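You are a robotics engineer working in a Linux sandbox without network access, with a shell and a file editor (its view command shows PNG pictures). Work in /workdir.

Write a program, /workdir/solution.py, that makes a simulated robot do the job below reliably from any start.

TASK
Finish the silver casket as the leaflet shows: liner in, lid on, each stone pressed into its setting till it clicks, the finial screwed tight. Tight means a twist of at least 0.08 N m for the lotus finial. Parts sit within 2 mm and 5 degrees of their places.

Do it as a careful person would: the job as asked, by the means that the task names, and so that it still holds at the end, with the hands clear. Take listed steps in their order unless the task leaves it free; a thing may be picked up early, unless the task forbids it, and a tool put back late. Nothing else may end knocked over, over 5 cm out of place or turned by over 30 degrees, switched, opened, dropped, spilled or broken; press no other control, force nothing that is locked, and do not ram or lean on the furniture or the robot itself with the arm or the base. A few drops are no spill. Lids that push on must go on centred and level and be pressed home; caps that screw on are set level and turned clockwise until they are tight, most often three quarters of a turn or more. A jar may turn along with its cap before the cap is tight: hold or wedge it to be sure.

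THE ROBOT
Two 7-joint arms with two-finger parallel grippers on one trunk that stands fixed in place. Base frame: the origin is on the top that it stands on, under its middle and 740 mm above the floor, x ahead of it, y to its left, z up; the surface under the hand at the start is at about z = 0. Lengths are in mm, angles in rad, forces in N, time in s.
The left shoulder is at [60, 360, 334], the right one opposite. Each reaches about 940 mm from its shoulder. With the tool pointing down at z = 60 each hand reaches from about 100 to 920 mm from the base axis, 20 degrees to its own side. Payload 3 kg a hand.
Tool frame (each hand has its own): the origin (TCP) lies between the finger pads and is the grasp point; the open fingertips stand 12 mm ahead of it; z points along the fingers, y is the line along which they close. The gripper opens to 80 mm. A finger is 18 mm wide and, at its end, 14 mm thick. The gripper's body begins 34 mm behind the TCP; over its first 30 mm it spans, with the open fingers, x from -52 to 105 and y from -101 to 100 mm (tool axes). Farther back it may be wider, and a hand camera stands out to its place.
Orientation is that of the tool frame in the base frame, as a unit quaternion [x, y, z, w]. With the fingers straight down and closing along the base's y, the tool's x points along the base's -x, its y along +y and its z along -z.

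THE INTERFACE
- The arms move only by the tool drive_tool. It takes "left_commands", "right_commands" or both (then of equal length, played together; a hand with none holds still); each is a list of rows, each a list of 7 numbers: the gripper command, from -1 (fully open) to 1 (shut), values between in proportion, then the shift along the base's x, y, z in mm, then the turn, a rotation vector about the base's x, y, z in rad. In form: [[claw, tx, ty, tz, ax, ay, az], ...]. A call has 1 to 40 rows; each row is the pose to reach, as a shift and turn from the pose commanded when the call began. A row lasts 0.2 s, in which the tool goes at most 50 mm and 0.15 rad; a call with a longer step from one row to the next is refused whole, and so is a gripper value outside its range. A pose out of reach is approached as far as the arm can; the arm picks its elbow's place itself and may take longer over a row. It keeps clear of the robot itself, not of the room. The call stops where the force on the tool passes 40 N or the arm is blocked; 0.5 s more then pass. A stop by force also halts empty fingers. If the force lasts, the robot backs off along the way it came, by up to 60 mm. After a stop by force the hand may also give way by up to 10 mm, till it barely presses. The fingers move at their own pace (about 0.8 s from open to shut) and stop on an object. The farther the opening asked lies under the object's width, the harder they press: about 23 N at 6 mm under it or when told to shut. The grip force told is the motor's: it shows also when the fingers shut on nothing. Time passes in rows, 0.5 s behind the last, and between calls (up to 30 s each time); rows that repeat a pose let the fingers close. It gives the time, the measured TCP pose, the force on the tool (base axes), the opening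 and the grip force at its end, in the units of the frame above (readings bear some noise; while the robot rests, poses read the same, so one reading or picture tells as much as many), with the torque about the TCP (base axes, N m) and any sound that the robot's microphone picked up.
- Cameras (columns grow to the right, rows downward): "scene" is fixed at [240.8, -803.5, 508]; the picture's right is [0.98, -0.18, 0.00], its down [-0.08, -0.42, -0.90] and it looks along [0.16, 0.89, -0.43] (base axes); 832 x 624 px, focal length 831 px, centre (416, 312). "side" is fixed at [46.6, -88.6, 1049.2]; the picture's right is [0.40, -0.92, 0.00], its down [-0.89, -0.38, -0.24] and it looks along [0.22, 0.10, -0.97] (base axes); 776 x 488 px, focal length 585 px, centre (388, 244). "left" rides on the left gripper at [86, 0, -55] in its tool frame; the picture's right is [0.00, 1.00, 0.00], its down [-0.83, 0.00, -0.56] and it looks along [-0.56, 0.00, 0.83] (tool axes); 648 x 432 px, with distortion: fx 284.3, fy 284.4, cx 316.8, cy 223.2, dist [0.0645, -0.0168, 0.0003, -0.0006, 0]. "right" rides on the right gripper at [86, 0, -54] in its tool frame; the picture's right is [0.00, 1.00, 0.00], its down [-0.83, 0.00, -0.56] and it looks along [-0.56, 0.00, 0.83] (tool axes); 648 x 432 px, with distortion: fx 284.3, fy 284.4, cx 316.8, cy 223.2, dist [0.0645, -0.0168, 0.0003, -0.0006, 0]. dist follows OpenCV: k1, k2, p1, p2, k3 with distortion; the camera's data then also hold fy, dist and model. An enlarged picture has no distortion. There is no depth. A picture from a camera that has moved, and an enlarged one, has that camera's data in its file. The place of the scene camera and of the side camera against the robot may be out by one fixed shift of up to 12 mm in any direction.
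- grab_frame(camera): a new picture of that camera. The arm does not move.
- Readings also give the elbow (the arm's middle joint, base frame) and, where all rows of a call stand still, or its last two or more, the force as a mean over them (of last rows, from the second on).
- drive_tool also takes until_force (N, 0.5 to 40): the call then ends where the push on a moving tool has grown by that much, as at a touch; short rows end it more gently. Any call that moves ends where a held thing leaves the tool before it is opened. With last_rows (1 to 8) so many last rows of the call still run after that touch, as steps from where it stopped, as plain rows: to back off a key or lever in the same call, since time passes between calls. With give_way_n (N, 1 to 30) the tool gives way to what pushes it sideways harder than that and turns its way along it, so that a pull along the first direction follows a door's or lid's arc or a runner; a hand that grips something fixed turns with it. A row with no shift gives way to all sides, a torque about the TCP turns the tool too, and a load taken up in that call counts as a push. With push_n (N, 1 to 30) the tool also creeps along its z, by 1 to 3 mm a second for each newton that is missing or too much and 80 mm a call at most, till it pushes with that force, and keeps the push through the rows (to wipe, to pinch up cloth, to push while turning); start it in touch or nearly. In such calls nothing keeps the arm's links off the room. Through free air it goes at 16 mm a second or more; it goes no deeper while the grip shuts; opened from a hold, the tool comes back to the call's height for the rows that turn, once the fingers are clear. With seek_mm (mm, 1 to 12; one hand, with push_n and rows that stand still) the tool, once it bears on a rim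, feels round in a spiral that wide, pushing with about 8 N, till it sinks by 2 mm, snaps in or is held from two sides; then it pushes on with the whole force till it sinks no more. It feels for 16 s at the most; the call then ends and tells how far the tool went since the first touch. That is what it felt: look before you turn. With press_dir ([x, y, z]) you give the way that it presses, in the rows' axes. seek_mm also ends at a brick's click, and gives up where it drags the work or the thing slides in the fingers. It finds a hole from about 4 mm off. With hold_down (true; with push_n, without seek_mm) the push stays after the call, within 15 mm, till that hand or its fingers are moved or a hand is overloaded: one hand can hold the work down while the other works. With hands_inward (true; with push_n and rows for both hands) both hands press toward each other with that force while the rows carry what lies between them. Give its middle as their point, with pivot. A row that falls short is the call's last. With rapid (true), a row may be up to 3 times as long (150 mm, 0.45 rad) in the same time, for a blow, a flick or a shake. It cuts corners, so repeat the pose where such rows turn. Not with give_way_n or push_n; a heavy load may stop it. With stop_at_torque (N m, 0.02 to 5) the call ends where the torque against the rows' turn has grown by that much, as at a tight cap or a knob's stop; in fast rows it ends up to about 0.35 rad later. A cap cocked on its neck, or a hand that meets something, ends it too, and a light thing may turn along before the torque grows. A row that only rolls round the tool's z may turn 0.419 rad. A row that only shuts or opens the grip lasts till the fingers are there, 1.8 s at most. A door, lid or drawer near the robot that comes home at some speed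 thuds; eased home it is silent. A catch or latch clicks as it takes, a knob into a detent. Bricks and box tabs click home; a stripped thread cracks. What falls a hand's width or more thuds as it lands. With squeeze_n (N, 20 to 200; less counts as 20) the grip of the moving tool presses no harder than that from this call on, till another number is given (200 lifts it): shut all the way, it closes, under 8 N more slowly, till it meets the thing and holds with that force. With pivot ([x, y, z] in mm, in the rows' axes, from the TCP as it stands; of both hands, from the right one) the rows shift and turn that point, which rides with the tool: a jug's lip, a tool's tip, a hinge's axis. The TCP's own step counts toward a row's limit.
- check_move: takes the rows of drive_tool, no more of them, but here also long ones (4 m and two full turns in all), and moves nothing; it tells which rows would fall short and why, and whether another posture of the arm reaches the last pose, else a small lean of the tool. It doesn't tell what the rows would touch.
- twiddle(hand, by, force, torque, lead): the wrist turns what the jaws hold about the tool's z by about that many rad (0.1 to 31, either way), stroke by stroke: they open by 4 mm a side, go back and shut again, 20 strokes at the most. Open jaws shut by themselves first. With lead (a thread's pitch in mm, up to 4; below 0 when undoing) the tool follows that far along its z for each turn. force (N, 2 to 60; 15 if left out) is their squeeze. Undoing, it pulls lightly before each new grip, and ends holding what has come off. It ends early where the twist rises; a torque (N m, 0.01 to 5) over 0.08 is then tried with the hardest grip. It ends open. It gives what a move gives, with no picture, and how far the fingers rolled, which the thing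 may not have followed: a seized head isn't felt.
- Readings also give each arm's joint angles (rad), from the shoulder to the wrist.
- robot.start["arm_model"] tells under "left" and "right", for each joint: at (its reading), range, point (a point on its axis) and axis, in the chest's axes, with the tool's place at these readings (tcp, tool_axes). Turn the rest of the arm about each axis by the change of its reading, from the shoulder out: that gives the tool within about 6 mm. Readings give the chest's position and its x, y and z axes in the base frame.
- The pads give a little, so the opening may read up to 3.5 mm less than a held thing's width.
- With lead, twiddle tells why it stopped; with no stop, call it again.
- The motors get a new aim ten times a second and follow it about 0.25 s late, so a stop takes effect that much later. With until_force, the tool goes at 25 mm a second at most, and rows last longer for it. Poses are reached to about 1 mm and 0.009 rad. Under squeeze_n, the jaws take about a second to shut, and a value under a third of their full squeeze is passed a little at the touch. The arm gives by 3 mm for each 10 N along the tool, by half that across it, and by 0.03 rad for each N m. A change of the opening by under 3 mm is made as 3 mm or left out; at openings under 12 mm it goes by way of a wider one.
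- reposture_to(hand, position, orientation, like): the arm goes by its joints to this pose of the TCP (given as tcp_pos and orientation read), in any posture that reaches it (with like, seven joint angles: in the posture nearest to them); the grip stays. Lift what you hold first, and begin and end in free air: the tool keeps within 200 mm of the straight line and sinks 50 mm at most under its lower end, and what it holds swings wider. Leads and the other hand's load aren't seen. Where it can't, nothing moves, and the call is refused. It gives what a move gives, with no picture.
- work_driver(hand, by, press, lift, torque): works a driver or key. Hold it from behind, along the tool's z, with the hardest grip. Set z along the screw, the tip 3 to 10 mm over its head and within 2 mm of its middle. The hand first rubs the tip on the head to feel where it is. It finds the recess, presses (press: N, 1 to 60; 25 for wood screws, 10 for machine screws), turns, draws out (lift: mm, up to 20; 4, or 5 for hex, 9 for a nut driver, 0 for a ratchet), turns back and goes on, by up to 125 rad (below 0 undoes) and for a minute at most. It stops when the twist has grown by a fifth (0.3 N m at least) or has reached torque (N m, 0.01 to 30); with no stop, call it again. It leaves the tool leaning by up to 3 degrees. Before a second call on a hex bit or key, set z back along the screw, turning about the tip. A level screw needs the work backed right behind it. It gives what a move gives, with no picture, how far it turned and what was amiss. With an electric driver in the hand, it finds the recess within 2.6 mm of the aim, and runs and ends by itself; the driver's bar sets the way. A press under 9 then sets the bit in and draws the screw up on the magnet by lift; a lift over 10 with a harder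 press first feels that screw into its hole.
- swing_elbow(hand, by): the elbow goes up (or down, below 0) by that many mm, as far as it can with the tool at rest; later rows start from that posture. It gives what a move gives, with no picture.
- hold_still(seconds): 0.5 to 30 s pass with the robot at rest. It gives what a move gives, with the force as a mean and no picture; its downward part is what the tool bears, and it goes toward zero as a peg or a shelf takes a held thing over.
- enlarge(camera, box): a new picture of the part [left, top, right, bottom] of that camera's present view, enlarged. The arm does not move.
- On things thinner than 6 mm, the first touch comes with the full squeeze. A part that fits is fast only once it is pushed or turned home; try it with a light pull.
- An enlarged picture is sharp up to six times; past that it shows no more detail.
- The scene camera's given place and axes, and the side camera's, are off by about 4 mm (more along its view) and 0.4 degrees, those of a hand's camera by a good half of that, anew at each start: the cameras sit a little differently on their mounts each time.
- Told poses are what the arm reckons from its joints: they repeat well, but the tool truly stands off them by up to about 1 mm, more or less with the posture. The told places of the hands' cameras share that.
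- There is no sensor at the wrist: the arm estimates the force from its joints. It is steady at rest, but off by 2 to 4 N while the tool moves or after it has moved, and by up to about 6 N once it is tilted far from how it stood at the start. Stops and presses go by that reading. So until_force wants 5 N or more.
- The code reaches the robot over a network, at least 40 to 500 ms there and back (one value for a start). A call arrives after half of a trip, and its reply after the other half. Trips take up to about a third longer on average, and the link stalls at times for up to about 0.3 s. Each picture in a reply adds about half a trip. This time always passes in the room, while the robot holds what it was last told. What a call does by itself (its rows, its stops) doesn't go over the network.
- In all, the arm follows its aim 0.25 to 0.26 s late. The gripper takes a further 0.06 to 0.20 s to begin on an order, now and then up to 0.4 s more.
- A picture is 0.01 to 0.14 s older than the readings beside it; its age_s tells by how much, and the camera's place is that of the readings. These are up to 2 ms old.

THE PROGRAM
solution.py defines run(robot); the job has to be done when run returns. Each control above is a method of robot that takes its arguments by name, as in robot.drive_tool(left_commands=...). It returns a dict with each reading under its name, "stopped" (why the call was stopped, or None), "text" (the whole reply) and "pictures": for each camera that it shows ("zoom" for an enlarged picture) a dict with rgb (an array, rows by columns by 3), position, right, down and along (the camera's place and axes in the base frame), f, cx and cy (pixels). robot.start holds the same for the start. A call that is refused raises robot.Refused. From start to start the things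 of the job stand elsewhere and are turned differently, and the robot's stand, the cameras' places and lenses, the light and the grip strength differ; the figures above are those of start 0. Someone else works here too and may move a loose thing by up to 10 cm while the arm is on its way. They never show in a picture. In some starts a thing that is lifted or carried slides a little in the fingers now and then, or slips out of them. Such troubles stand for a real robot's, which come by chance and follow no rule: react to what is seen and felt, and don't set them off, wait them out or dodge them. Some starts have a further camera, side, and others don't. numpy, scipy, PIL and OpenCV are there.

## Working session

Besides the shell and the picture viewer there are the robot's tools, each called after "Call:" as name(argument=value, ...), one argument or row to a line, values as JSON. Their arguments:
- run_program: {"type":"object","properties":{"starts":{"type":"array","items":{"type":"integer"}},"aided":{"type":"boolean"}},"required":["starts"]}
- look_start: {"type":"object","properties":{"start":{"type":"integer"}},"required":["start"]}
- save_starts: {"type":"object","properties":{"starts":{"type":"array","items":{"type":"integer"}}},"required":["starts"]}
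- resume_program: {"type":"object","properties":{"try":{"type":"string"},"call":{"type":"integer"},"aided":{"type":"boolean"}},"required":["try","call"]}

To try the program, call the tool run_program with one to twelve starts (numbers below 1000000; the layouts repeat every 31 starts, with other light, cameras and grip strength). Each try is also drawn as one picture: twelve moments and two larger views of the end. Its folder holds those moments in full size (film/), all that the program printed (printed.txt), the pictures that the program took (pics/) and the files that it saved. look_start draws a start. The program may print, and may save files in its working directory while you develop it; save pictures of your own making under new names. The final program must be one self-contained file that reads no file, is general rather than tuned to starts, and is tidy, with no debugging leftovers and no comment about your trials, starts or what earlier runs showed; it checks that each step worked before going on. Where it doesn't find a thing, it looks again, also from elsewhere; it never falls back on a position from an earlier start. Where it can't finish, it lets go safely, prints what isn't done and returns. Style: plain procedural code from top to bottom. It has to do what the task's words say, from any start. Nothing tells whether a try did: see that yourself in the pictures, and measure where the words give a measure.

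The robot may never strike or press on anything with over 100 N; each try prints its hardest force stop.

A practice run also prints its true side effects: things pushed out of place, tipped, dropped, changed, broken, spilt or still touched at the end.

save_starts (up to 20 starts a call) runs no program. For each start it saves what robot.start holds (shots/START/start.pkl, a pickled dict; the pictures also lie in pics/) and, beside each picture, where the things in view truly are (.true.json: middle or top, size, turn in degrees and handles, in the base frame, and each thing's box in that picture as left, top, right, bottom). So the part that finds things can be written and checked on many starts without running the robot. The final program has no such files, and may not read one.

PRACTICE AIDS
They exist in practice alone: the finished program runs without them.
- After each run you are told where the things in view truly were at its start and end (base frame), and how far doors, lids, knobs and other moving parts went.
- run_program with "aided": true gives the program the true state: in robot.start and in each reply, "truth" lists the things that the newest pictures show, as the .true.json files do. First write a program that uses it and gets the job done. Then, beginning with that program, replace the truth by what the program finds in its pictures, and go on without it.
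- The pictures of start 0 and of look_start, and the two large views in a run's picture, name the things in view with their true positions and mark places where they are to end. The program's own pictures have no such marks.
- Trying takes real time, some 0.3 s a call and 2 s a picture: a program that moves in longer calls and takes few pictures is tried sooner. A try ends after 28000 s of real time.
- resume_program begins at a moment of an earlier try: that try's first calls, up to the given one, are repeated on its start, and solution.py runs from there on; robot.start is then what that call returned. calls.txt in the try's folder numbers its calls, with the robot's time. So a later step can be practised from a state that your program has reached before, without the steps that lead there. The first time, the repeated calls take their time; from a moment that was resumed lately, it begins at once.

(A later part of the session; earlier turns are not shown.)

View /workdir/v/scenes0.png

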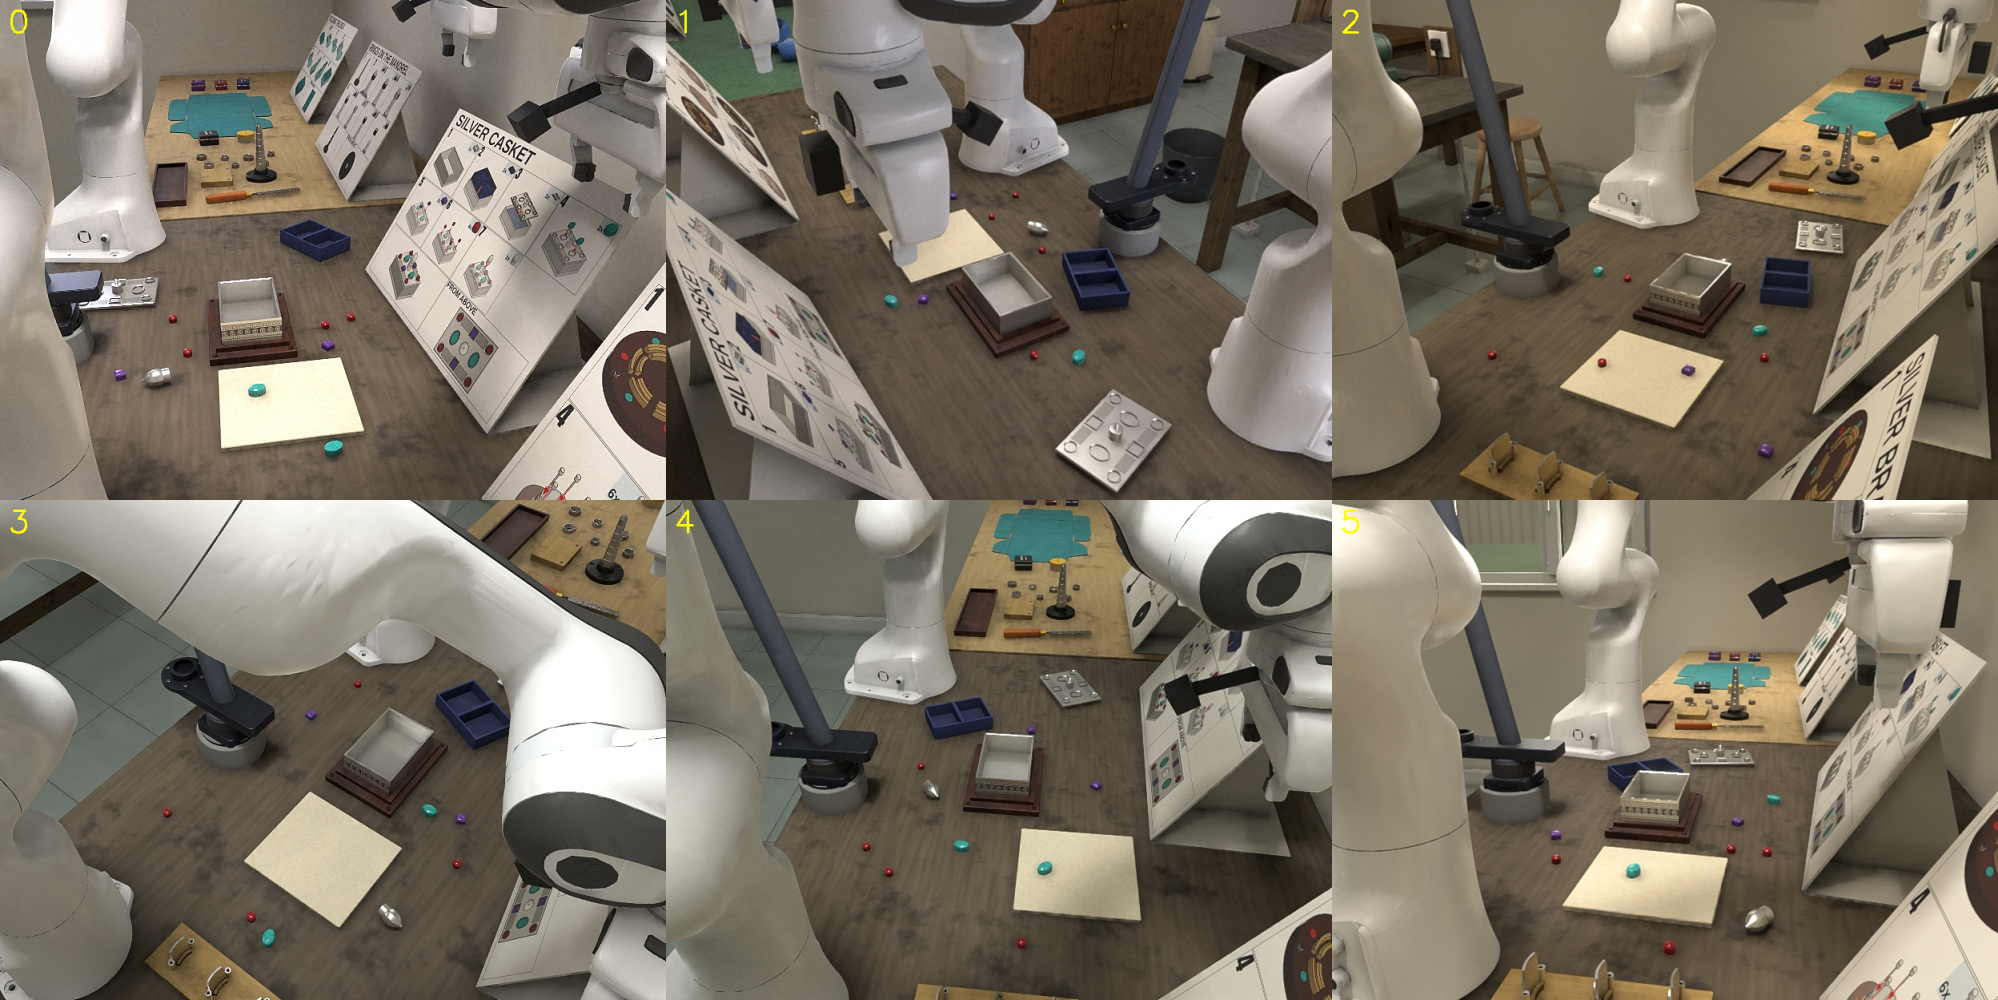

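```bash
cd /workdir; grep "==" list.txt | cut -c1-200; echo; grep -E "tilt [1-9]" list.txt | grep -v finial; echo; grep "silver casket" list.txt; echo; grep "casket lid" list.txt; echo;  grep "liner" list.txt; echo; grep finial list.txt; cut -d'[' -f1 list.txt | sort | uniq -c | sort -rn | grep -v ==
```

```text
== start 0 ['scene', 'right', 'left', 'side'] L [625.1, 225.9, 340.0] R [607.8, -254.5, 292.0] chest [-0.0, -0.1, 334.0] sh [60.0, 360.0, 0.0] scene [ 240.8 -803.5  508. ]
== start 1 ['scene', 'right', 'left', 'side'] L [473.4, 224.4, 320.4] R [492.3, -187.7, 340.1] chest [0.3, -0.2, 334.0] sh [60.0, 360.0, 0.0] scene [605.8 670.1 624.4]
== start 2 ['scene', 'right', 'left', 'side'] L [544.2, 251.9, 301.0] R [659.1, -217.2, 321.7] chest [0.1, -0.1, 334.1] sh [60.0, 360.0, 0.0] scene [ 618.3 -732.9  522.2]
== start 3 ['scene', 'right', 'left', 'side'] L [435.6, 351.9, 342.8] R [588.0, -135.0, 270.6] chest [-0.0, -0.0, 334.1] sh [60.0, 360.0, 0.0] scene [ 535.1 -442.8  813.2]
== start 4 ['scene', 'right', 'left', 'side'] L [519.8, 262.2, 259.8] R [544.5, -174.6, 255.6] chest [-0.1, -0.0, 334.1] sh [60.0, 360.0, 0.0] scene [ 327.3 -657.   623.6]
== start 5 ['scene', 'right', 'left', 'side'] L [539.0, 149.7, 278.9] R [450.6, -265.3, 258.1] chest [-0.0, 0.1, 334.3] sh [60.0, 360.0, 0.0] scene [ 355.9 -773.4  346.6]
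== start 6 ['scene', 'right', 'left', 'side'] L [497.9, 480.8, 317.4] R [552.4, -8.2, 321.2] chest [-0.0, 0.1, 334.1] sh [60.0, 360.0, 0.0] scene [-161.8 -362.1  827. ]
== start 7 ['scene', 'right', 'left', 'side'] L [504.6, 247.5, 291.9] R [582.4, -199.3, 326.3] chest [0.0, -0.0, 334.2] sh [60.0, 360.0, 0.0] scene [ 370.  -608.7  782.4]
== start 8 ['scene', 'right', 'left', 'side'] L [558.0, 273.4, 304.8] R [589.8, -295.6, 327.4] chest [-0.0, -0.0, 334.1] sh [60.0, 360.0, 0.0] scene [ 192.1 -733.8  699.2]
== start 9 ['scene', 'right', 'left', 'side'] L [577.3, 201.1, 302.7] R [456.3, -265.0, 306.5] chest [-0.1, -0.1, 334.0] sh [60.0, 360.0, 0.0] scene [ 417.  -766.9  440.1]
== start 10 ['scene', 'right', 'left', 'side'] L [418.3, 464.1, 294.3] R [485.1, 14.4, 298.6] chest [0.1, 0.0, 334.0] sh [60.0, 360.0, 0.0] scene [ 425.5 -586.1  683.7]
== start 11 ['scene', 'right', 'left', 'side'] L [561.4, 301.9, 310.5] R [651.8, -95.2, 283.6] chest [0.1, 0.0, 334.1] sh [60.0, 360.0, 0.0] scene [-401.7 -552.1  335.5]
== start 12 ['scene', 'right', 'left', 'side'] L [385.2, 553.7, 259.7] R [552.4, 34.1, 268.5] chest [0.1, 0.0, 334.0] sh [60.0, 360.0, 0.0] scene [ 521.5 -516.1  341.9]
== start 13 ['scene', 'right', 'left', 'side'] L [485.3, -3.6, 313.3] R [385.5, -434.0, 305.4] chest [0.1, 0.0, 334.0] sh [60.0, 360.0, 0.0] scene [463.2 612.8 662. ]
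== start 14 ['scene', 'right', 'left', 'side'] L [490.0, 261.2, 336.4] R [509.6, -161.6, 310.9] chest [-0.0, 0.1, 334.2] sh [60.0, 360.0, 0.0] scene [ 385.6 -707.9  469.8]
== start 15 ['scene', 'right', 'left', 'side'] L [557.5, 40.1, 289.3] R [407.8, -404.0, 268.9] chest [0.1, -0.0, 334.0] sh [60.0, 360.0, 0.0] scene [164.3 643.2 626.4]
== start 16 ['scene', 'right', 'left', 'side'] L [596.5, 156.0, 276.6] R [528.5, -238.2, 314.4] chest [-0.2, -0.3, 334.0] sh [60.0, 360.0, 0.0] scene [ 318.2 -724.9  542.1]
== start 17 ['scene', 'right', 'left', 'side'] L [631.9, 140.6, 330.2] R [504.0, -236.7, 335.7] chest [0.1, 0.0, 334.0] sh [60.0, 360.0, 0.0] scene [ 258.9 -751.9  403. ]
== start 18 ['scene', 'right', 'left', 'side'] L [527.9, 185.8, 274.3] R [481.5, -310.4, 287.6] chest [0.2, -0.0, 334.1] sh [60.0, 360.0, 0.0] scene [-101.3   35.8  881.1]
== start 19 ['scene', 'right', 'left', 'side'] L [492.0, 419.9, 321.2] R [620.3, -95.6, 301.7] chest [0.1, 0.2, 333.9] sh [60.0, 360.0, 0.0] scene [ 233.1 -759.2  348.3]
== start 20 ['scene', 'right', 'left', 'side'] L [553.2, 83.3, 314.3] R [481.0, -360.4, 278.8] chest [0.0, -0.0, 333.9] sh [60.0, 360.0, 0.0] scene [ 239.4 -742.3  680.7]
== start 21 ['scene', 'right', 'left', 'side'] L [644.2, 165.1, 318.1] R [458.6, -358.2, 339.4] chest [0.0, 0.0, 334.0] sh [60.0, 360.0, 0.0] scene [295.1 974.5 990.2]
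== start 22 ['scene', 'right', 'left', 'side'] L [433.4, 503.4, 262.2] R [485.2, -7.2, 264.0] chest [0.1, 0.0, 334.2] sh [60.0, 360.0, 0.0] scene [ 193.1 -558.3  672.2]
== start 23 ['scene', 'right', 'left', 'side'] L [560.3, 165.1, 256.7] R [561.0, -329.1, 329.9] chest [-0.1, 0.1, 334.1] sh [60.0, 360.0, 0.0] scene [ 557.  -792.5  467.7]
== start 24 ['scene', 'right', 'left', 'side'] L [453.3, 262.2, 337.2] R [596.1, -106.1, 350.7] chest [-0.0, -0.0, 334.1] sh [60.0, 360.0, 0.0] scene [430.4 712.  618.2]
== start 25 ['scene', 'right', 'left', 'side'] L [436.1, 495.8, 364.4] R [628.5, 16.9, 291.9] chest [-0.1, 0.1, 334.0] sh [60.0, 360.0, 0.0] scene [ 347.2 -679.5  442.5]
== start 26 ['scene', 'right', 'left', 'side'] L [569.4, 118.4, 351.9] R [559.2, -385.5, 304.3] chest [-0.1, -0.1, 334.0] sh [60.0, 360.0, 0.0] scene [352.5 936.4 466.4]
== start 27 ['scene', 'right', 'left', 'side'] L [515.5, 431.6, 293.2] R [478.2, -82.5, 260.0] chest [0.0, 0.0, 334.1] sh [60.0, 360.0, 0.0] scene [ 179.5 -590.2  756. ]
== start 28 ['scene', 'right', 'left', 'side'] L [433.6, 492.9, 364.7] R [525.0, 38.0, 306.8] chest [-0.0, -0.2, 333.9] sh [60.0, 360.0, 0.0] scene [ 246.4   89.7 1050.7]
== start 29 ['scene', 'right', 'left', 'side'] L [445.4, 503.1, 335.9] R [597.9, -18.7, 305.5] chest [0.0, 0.1, 334.0] sh [60.0, 360.0, 0.0] scene [ 431.  -483.9  865.9]
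== start 30 ['scene', 'right', 'left', 'side'] L [603.2, -91.8, 265.6] R [379.4, -573.7, 309.3] chest [-0.1, 0.0, 334.0] sh [60.0, 360.0, 0.0] scene [-94.8   3.  878.2]

    oval turquoise [335, -256, 5] [16, 22, 11] yaw -69.0 tilt 176 
    round garnet [316, -28, 6] [12, 12, 10] yaw -74.0 tilt 94 
    square amethyst [335, -206, 5] [13, 13, 10] yaw -153.0 tilt 180 
    oval turquoise [345, 194, 10] [16, 22, 11] yaw 154.0 tilt 31 
    round garnet [193, -149, 6] [12, 12, 10] yaw 58.0 tilt 94 

    silver casket [263, 60, 32] [116, 80, 40] yaw -90.0 tilt 0 
    silver casket [263, 60, 32] [116, 80, 40] yaw -90.0 tilt 0 
    silver casket [263, 110, 32] [116, 80, 40] yaw -90.0 tilt 0 
    silver casket [263, 110, 32] [116, 80, 40] yaw -90.0 tilt 0 
    silver casket [213, 60, 32] [116, 80, 40] yaw -90.0 tilt 0 
    silver casket [263, 160, 32] [116, 80, 40] yaw -90.0 tilt 0 
    silver casket [263, 60, 32] [116, 80, 40] yaw -90.0 tilt 0 
    silver casket [263, 60, 32] [116, 80, 40] yaw -90.0 tilt 0 
    silver casket [263, 60, 32] [116, 80, 40] yaw -90.0 tilt 0 
    silver casket [263, 460, 32] [116, 80, 40] yaw -90.0 tilt 0 
    silver casket [263, 60, 32] [116, 80, 40] yaw -90.0 tilt 0 

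    casket lid [68, 142, 16] [118, 82, 32] yaw 178.0 tilt 0 
    casket lid [261, 318, 16] [118, 82, 32] yaw 21.0 tilt 0 
    casket lid [376, 370, 16] [118, 82, 32] yaw -76.0 tilt 0 
    casket lid [311, 413, 16] [118, 82, 32] yaw 83.0 tilt 0 
    casket lid [361, 348, 16] [118, 82, 32] yaw 116.0 tilt 0 
    casket lid [280, 299, 16] [118, 82, 32] yaw 11.0 tilt 0 
    casket lid [405, 389, 16] [118, 82, 32] yaw 0.0 tilt 0 
    casket lid [267, 350, 16] [118, 82, 32] yaw 95.0 tilt 0 
    casket lid [186, 365, 16] [118, 82, 32] yaw -103.0 tilt 0 
    casket lid [306, 289, 16] [118, 82, 32] yaw 111.0 tilt 0 
    casket lid [240, 392, 16] [118, 82, 32] yaw 150.0 tilt 0 
    casket lid [332, 293, 16] [118, 82, 32] yaw -106.0 tilt 0 
    casket lid [125, 552, 16] [118, 82, 32] yaw -77.0 tilt 0 
    casket lid [46, 164, 16] [118, 82, 32] yaw 140.0 tilt 0 
    casket lid [347, 342, 16] [118, 82, 32] yaw -9.0 tilt 0 
    casket lid [374, 241, 16] [118, 82, 32] yaw 28.0 tilt 0 
    casket lid [347, 329, 16] [118, 82, 32] yaw 9.0 tilt 0 
    casket lid [198, 275, 16] [118, 82, 32] yaw -37.0 tilt 0 
    casket lid [231, 372, 16] [118, 82, 32] yaw 12.0 tilt 0 
    casket lid [214, 372, 16] [118, 82, 32] yaw 39.0 tilt 0 
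    casket lid [401, 262, 16] [118, 82, 32] yaw -52.0 tilt 0 
    casket lid [386, 377, 16] [118, 82, 32] yaw -22.0 tilt 0 
    casket lid [143, 490, 16] [118, 82, 32] yaw 170.0 tilt 0 
    casket lid [235, 357, 16] [118, 82, 32] yaw 13.0 tilt 0 
    casket lid [339, 240, 16] [118, 82, 32] yaw -178.0 tilt 0 
    casket lid [322, 333, 16] [118, 82, 32] yaw 180.0 tilt 0 
    casket lid [250, 366, 16] [118, 82, 32] yaw 0.0 tilt 0 
    casket lid [197, 355, 16] [118, 82, 32] yaw -66.0 tilt 0 
    casket lid [102, 658, 16] [118, 82, 32] yaw 80.0 tilt 0 
    casket lid [333, 319, 16] [118, 82, 32] yaw -84.0 tilt 0 
    casket lid [207, 346, 16] [118, 82, 32] yaw 133.0 tilt 0 

    velvet liner [398, 268, 14] [108, 72, 28] yaw -57.0 tilt 0 
    velvet liner [119, 74, 14] [108, 72, 28] yaw -109.0 tilt 0 
    velvet liner [376, 171, 14] [108, 72, 28] yaw 105.0 tilt 0 
    velvet liner [270, 268, 14] [108, 72, 28] yaw -26.0 tilt 0 
    velvet liner [161, 211, 14] [108, 72, 28] yaw 25.0 tilt 0 
    velvet liner [164, 159, 14] [108, 72, 28] yaw 35.0 tilt 0 
    velvet liner [254, 347, 14] [108, 72, 28] yaw 147.0 tilt 0 
    velvet liner [79, 176, 14] [108, 72, 28] yaw -54.0 tilt 0 
    velvet liner [347, 276, 14] [108, 72, 28] yaw 115.0 tilt 0 
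    velvet liner [115, 135, 14] [108, 72, 28] yaw 157.0 tilt 0 
    velvet liner [24, 152, 14] [108, 72, 28] yaw 44.0 tilt 0 
    velvet liner [71, 150, 14] [108, 72, 28] yaw -48.0 tilt 0 
    velvet liner [373, 397, 14] [108, 72, 28] yaw -176.0 tilt 0 
    velvet liner [255, 202, 14] [108, 72, 28] yaw 5.0 tilt 0 
    velvet liner [363, 221, 14] [108, 72, 28] yaw 20.0 tilt 0 
    velvet liner [390, 66, 14] [108, 72, 28] yaw 44.0 tilt 0 
    velvet liner [380, 195, 14] [108, 72, 28] yaw 102.0 tilt 0 
    velvet liner [391, 204, 14] [108, 72, 28] yaw 43.0 tilt 0 
    velvet liner [337, 210, 14] [108, 72, 28] yaw -104.0 tilt 0 
    velvet liner [99, 152, 14] [108, 72, 28] yaw -87.0 tilt 0 
    velvet liner [164, 190, 14] [108, 72, 28] yaw 70.0 tilt 0 
    velvet liner [379, 175, 14] [108, 72, 28] yaw 174.0 tilt 0 
    velvet liner [227, 329, 14] [108, 72, 28] yaw -93.0 tilt 0 
    velvet liner [315, 245, 14] [108, 72, 28] yaw 173.0 tilt 0 
    velvet liner [126, 75, 14] [108, 72, 28] yaw -172.0 tilt 0 
    velvet liner [401, 204, 14] [108, 72, 28] yaw -93.0 tilt 0 
    velvet liner [103, 109, 14] [108, 72, 28] yaw 64.0 tilt 0 
    velvet liner [270, 212, 14] [108, 72, 28] yaw 1.0 tilt 0 
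    velvet liner [425, 551, 14] [108, 72, 28] yaw -83.0 tilt 0 
    velvet liner [132, 50, 14] [108, 72, 28] yaw -107.0 tilt 0 
    velvet liner [215, 178, 14] [108, 72, 28] yaw 164.0 tilt 0 

    lotus finial [138, -94, 11] [21, 21, 34] yaw 11.0 tilt 90 
    lotus finial [122, -83, 11] [21, 21, 34] yaw -52.0 tilt 90 
    lotus finial [265, 183, 11] [21, 21, 34] yaw -116.0 tilt 90 
    lotus finial [359, -98, 11] [21, 21, 34] yaw 168.0 tilt 90 
    lotus finial [153, 12, 10] [21, 21, 34] yaw 40.0 tilt 90 
    lotus finial [363, -251, 11] [21, 21, 34] yaw 54.0 tilt 90 
    lotus finial [443, 71, 11] [21, 21, 34] yaw -113.0 tilt 90 
    lotus finial [425, -15, 11] [21, 21, 34] yaw 71.0 tilt 90 
    lotus finial [162, 68, 11] [21, 21, 34] yaw -136.0 tilt 90 
    lotus finial [242, -83, 19] [21, 21, 34] yaw 19.0 tilt 90 
    lotus finial [294, 223, 11] [21, 21, 34] yaw 56.0 tilt 90 
    lotus finial [392, 180, 11] [21, 21, 34] yaw 8.0 tilt 90 
    lotus finial [174, 217, 10] [21, 21, 34] yaw -59.0 tilt 90 
    lotus finial [376, -67, 11] [21, 21, 34] yaw -43.0 tilt 90 
    lotus finial [257, -35, 10] [21, 21, 34] yaw 90.0 tilt 90 
    lotus finial [121, -171, 11] [21, 21, 34] yaw -45.0 tilt 90 
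    lotus finial [343, -228, 11] [21, 21, 34] yaw 91.0 tilt 90 
    lotus finial [387, -219, 11] [21, 21, 34] yaw 158.0 tilt 90 
    lotus finial [307, -49, 19] [21, 21, 34] yaw -56.0 tilt 90 
    lotus finial [435, -126, 11] [21, 21, 34] yaw -147.0 tilt 90 
    lotus finial [218, -306, 11] [21, 21, 34] yaw -75.0 tilt 90 
    lotus finial [173, -250, 11] [21, 21, 34] yaw -130.0 tilt 90 
    lotus finial [391, 313, 11] [21, 21, 34] yaw 85.0 tilt 90 
    lotus finial [166, -54, 11] [21, 21, 34] yaw 152.0 tilt 90 
    lotus finial [391, -175, 11] [21, 21, 34] yaw -20.0 tilt 90 
    lotus finial [240, -96, 19] [21, 21, 34] yaw 165.0 tilt 90 
    lotus finial [139, -59, 10] [21, 21, 34] yaw 122.0 tilt 90 
    lotus finial [63, -126, 11] [21, 21, 34] yaw 75.0 tilt 90 
    lotus finial [392, 156, 11] [21, 21, 34] yaw 21.0 tilt 90 
    lotus finial [293, 208, 11] [21, 21, 34] yaw 65.0 tilt 90 
    lotus finial [260, -316, 11] [21, 21, 34] yaw 80.0 tilt 90 
    121     round garnet 
     62     square amethyst 
     62     oval turquoise 
     57     leaflet 
     44     teal-stone link 
     31     velvet liner 
     31     lotus finial 
     31     casket lid 
     15     sorting board 
     11     silver casket 
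     10     link rest 
      7     hand file 
```

View /workdir/v/scenes1.png

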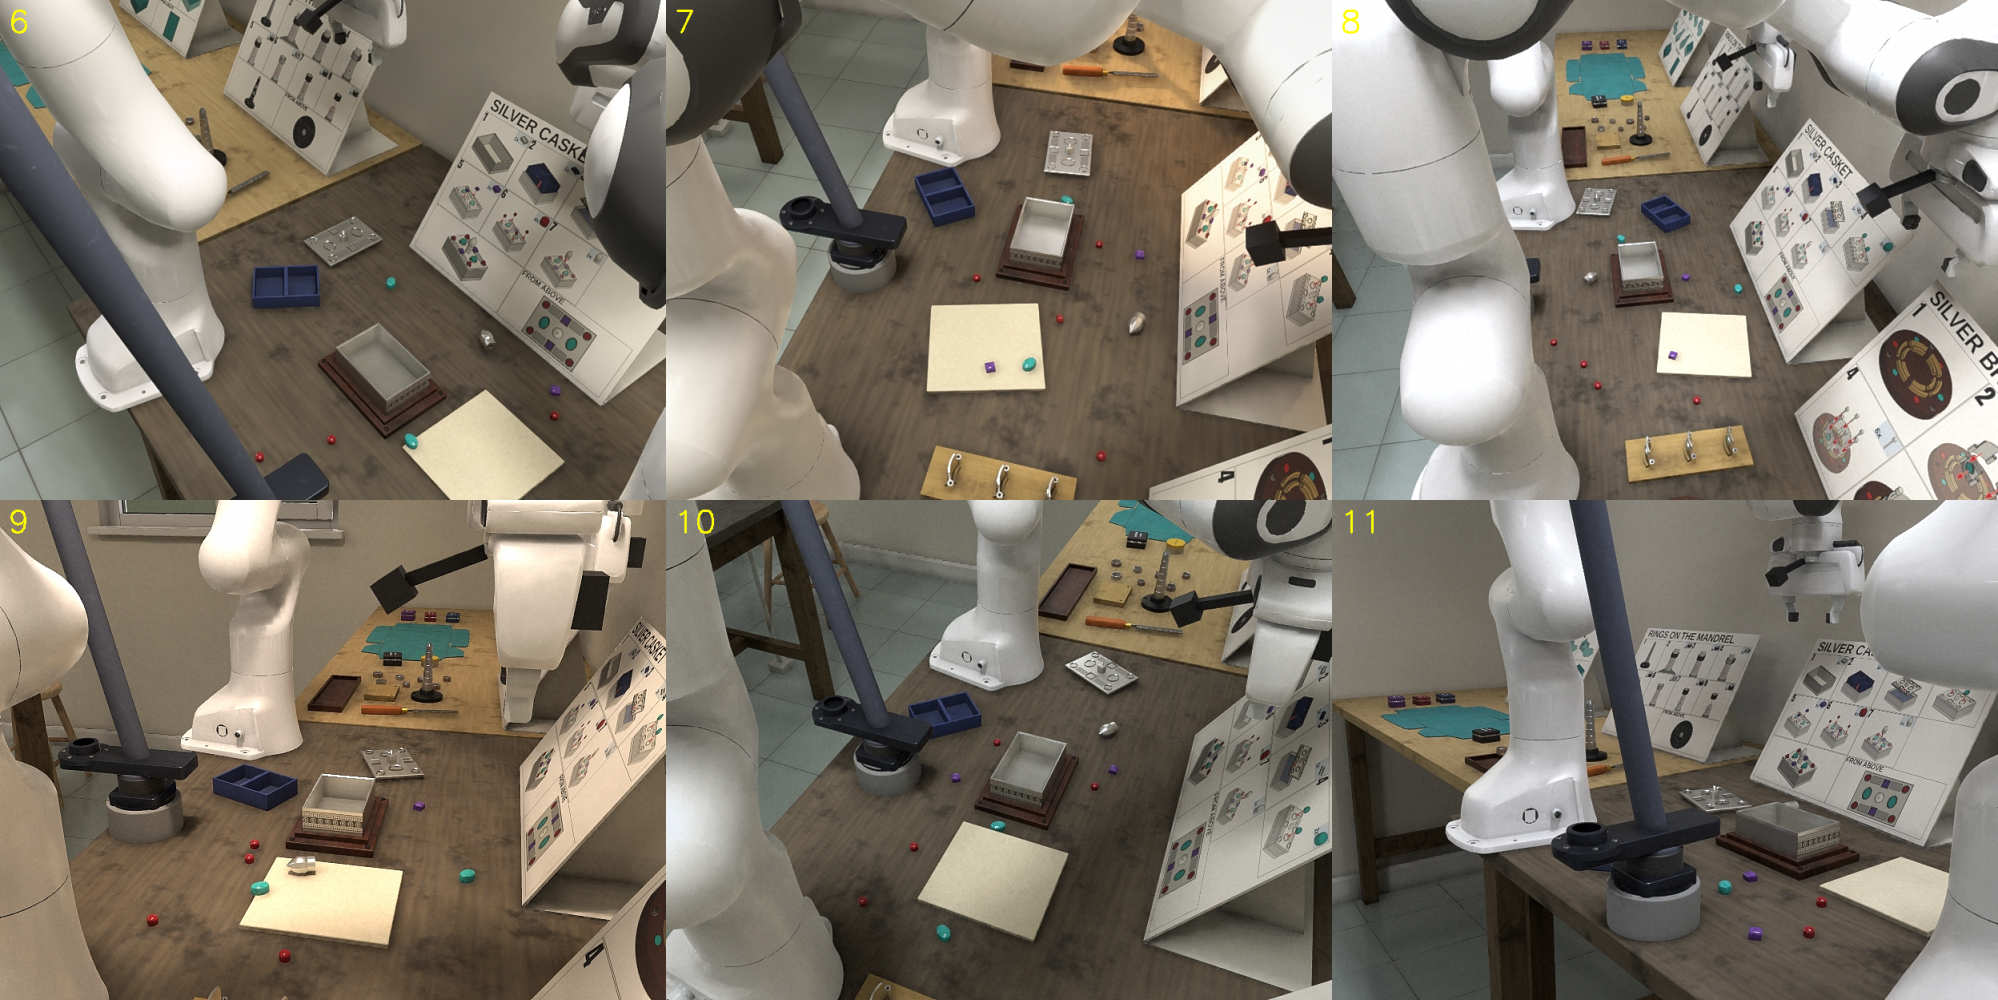

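View /workdir/v/scenes2.png

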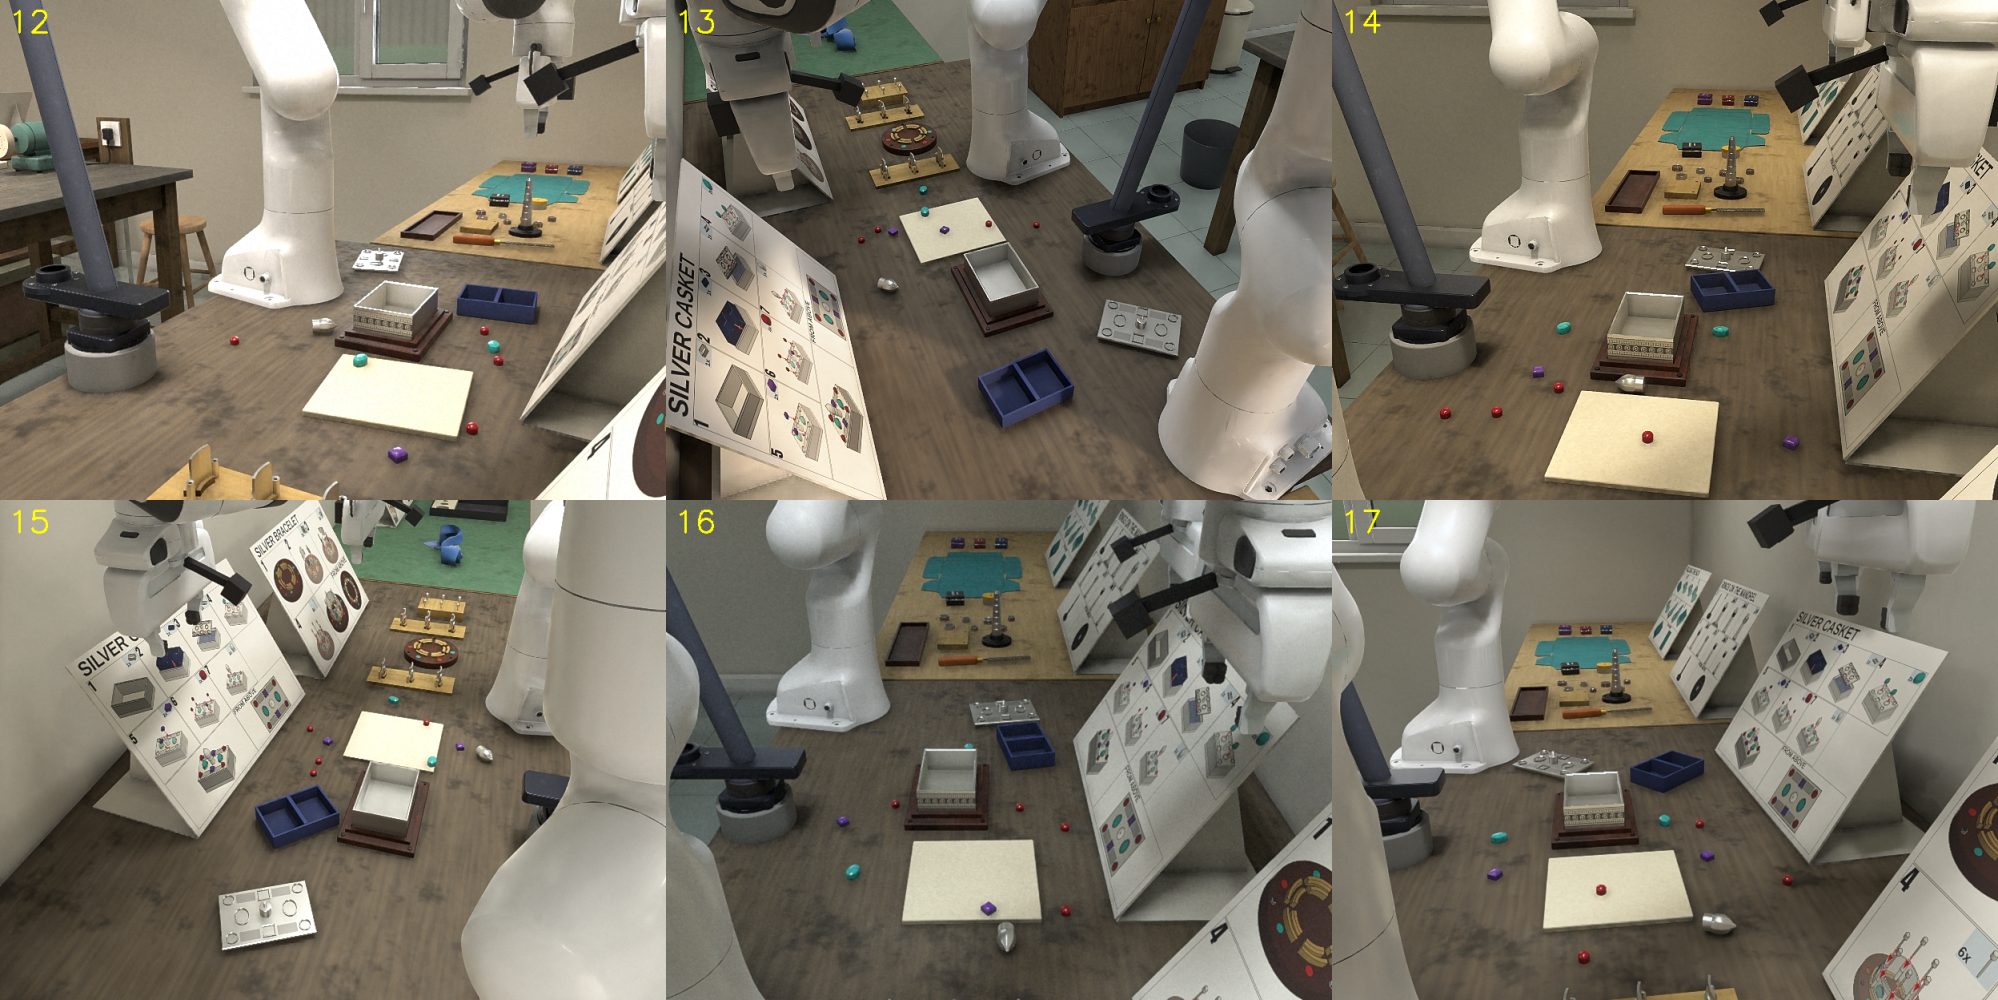

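```bash
cd /workdir; python3 -c "import matplotlib; print(matplotlib.__version__)"; python3 -c "import torch" ; python3 -c "import sklearn"; python3 -c "import mujoco"; pip list 2>/dev/null | head -40; which gcc g++ cc
cat > plot_layouts.py <<'E'
import json,pickle,glob,cv2,numpy as np
def things(s):
    seen={}
    for f in glob.glob(f'shots/{s}/pics/*.true.json'):
        for t in json.load(open(f))['things']:
            seen[(t['name'],tuple(t['centre']))]=t
    return list(seen.values())
tiles=[]
sc=0.33
for s in range(32):
    im=np.full((260,400,3),255,np.uint8)
    P=lambda x,y:(int(230-y*sc),int(230-x*sc))
    if s<31:
      cv2.putText(im,str(s),(5,20),0,.7,(0,0,0),2)
      cv2.circle(im,P(0,0),int(45*sc),(0,0,0),1)
      for y in(360,-360): cv2.circle(im,P(60,y),int(80*sc),(0,0,0),1)
      for t in things(s):
        c={'velvet liner':(200,0,0),'casket lid':(120,120,120),'oval turquoise':(200,200,0),'round garnet':(0,0,255),'square amethyst':(200,0,150),'lotus finial':(0,150,0),'silver casket':(0,0,0),'sorting board':(0,200,255)}.get(t['name'],(190,190,190))
        a=np.radians(t['yaw']);R=np.array([[np.cos(a),-np.sin(a)],[np.sin(a),np.cos(a)]])
        pts=[P(*(np.array(t['centre'][:2])+R@(np.array(t['size'][:2])*k/2))) for k in([1,1],[1,-1],[-1,-1],[-1,1])]
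        cv2.polylines(im,[np.array(pts)],True,c,2 if t['size'][0]<30 else 1)
    cv2.rectangle(im,(0,0),(399,259),(0,0,0))
    tiles.append(im)
tiles+= [tiles[-1]]*3
cv2.imwrite('v/layouts.png',np.vstack([np.hstack(tiles[i*5:i*5+5]) for i in range(7)]))
E
python3 plot_layouts.py
```

```text
Traceback (most recent call last):
  File "<string>", line 1, in <module>
    import matplotlib; print(matplotlib.__version__)
    ^^^^^^^^^^^^^^^^^
ModuleNotFoundError: No module named 'matplotlib'
Traceback (most recent call last):
  File "<string>", line 1, in <module>
    import torch
ModuleNotFoundError: No module named 'torch'
Traceback (most recent call last):
  File "<string>", line 1, in <module>
    import sklearn
ModuleNotFoundError: No module named 'sklearn'
which: no gcc in (/usr/local/sbin:/usr/local/bin:/usr/sbin:/usr/bin:/sbin:/bin)
which: no g++ in (/usr/local/sbin:/usr/local/bin:/usr/sbin:/usr/bin:/sbin:/bin)
which: no cc in (/usr/local/sbin:/usr/local/bin:/usr/sbin:/usr/bin:/sbin:/bin)
```

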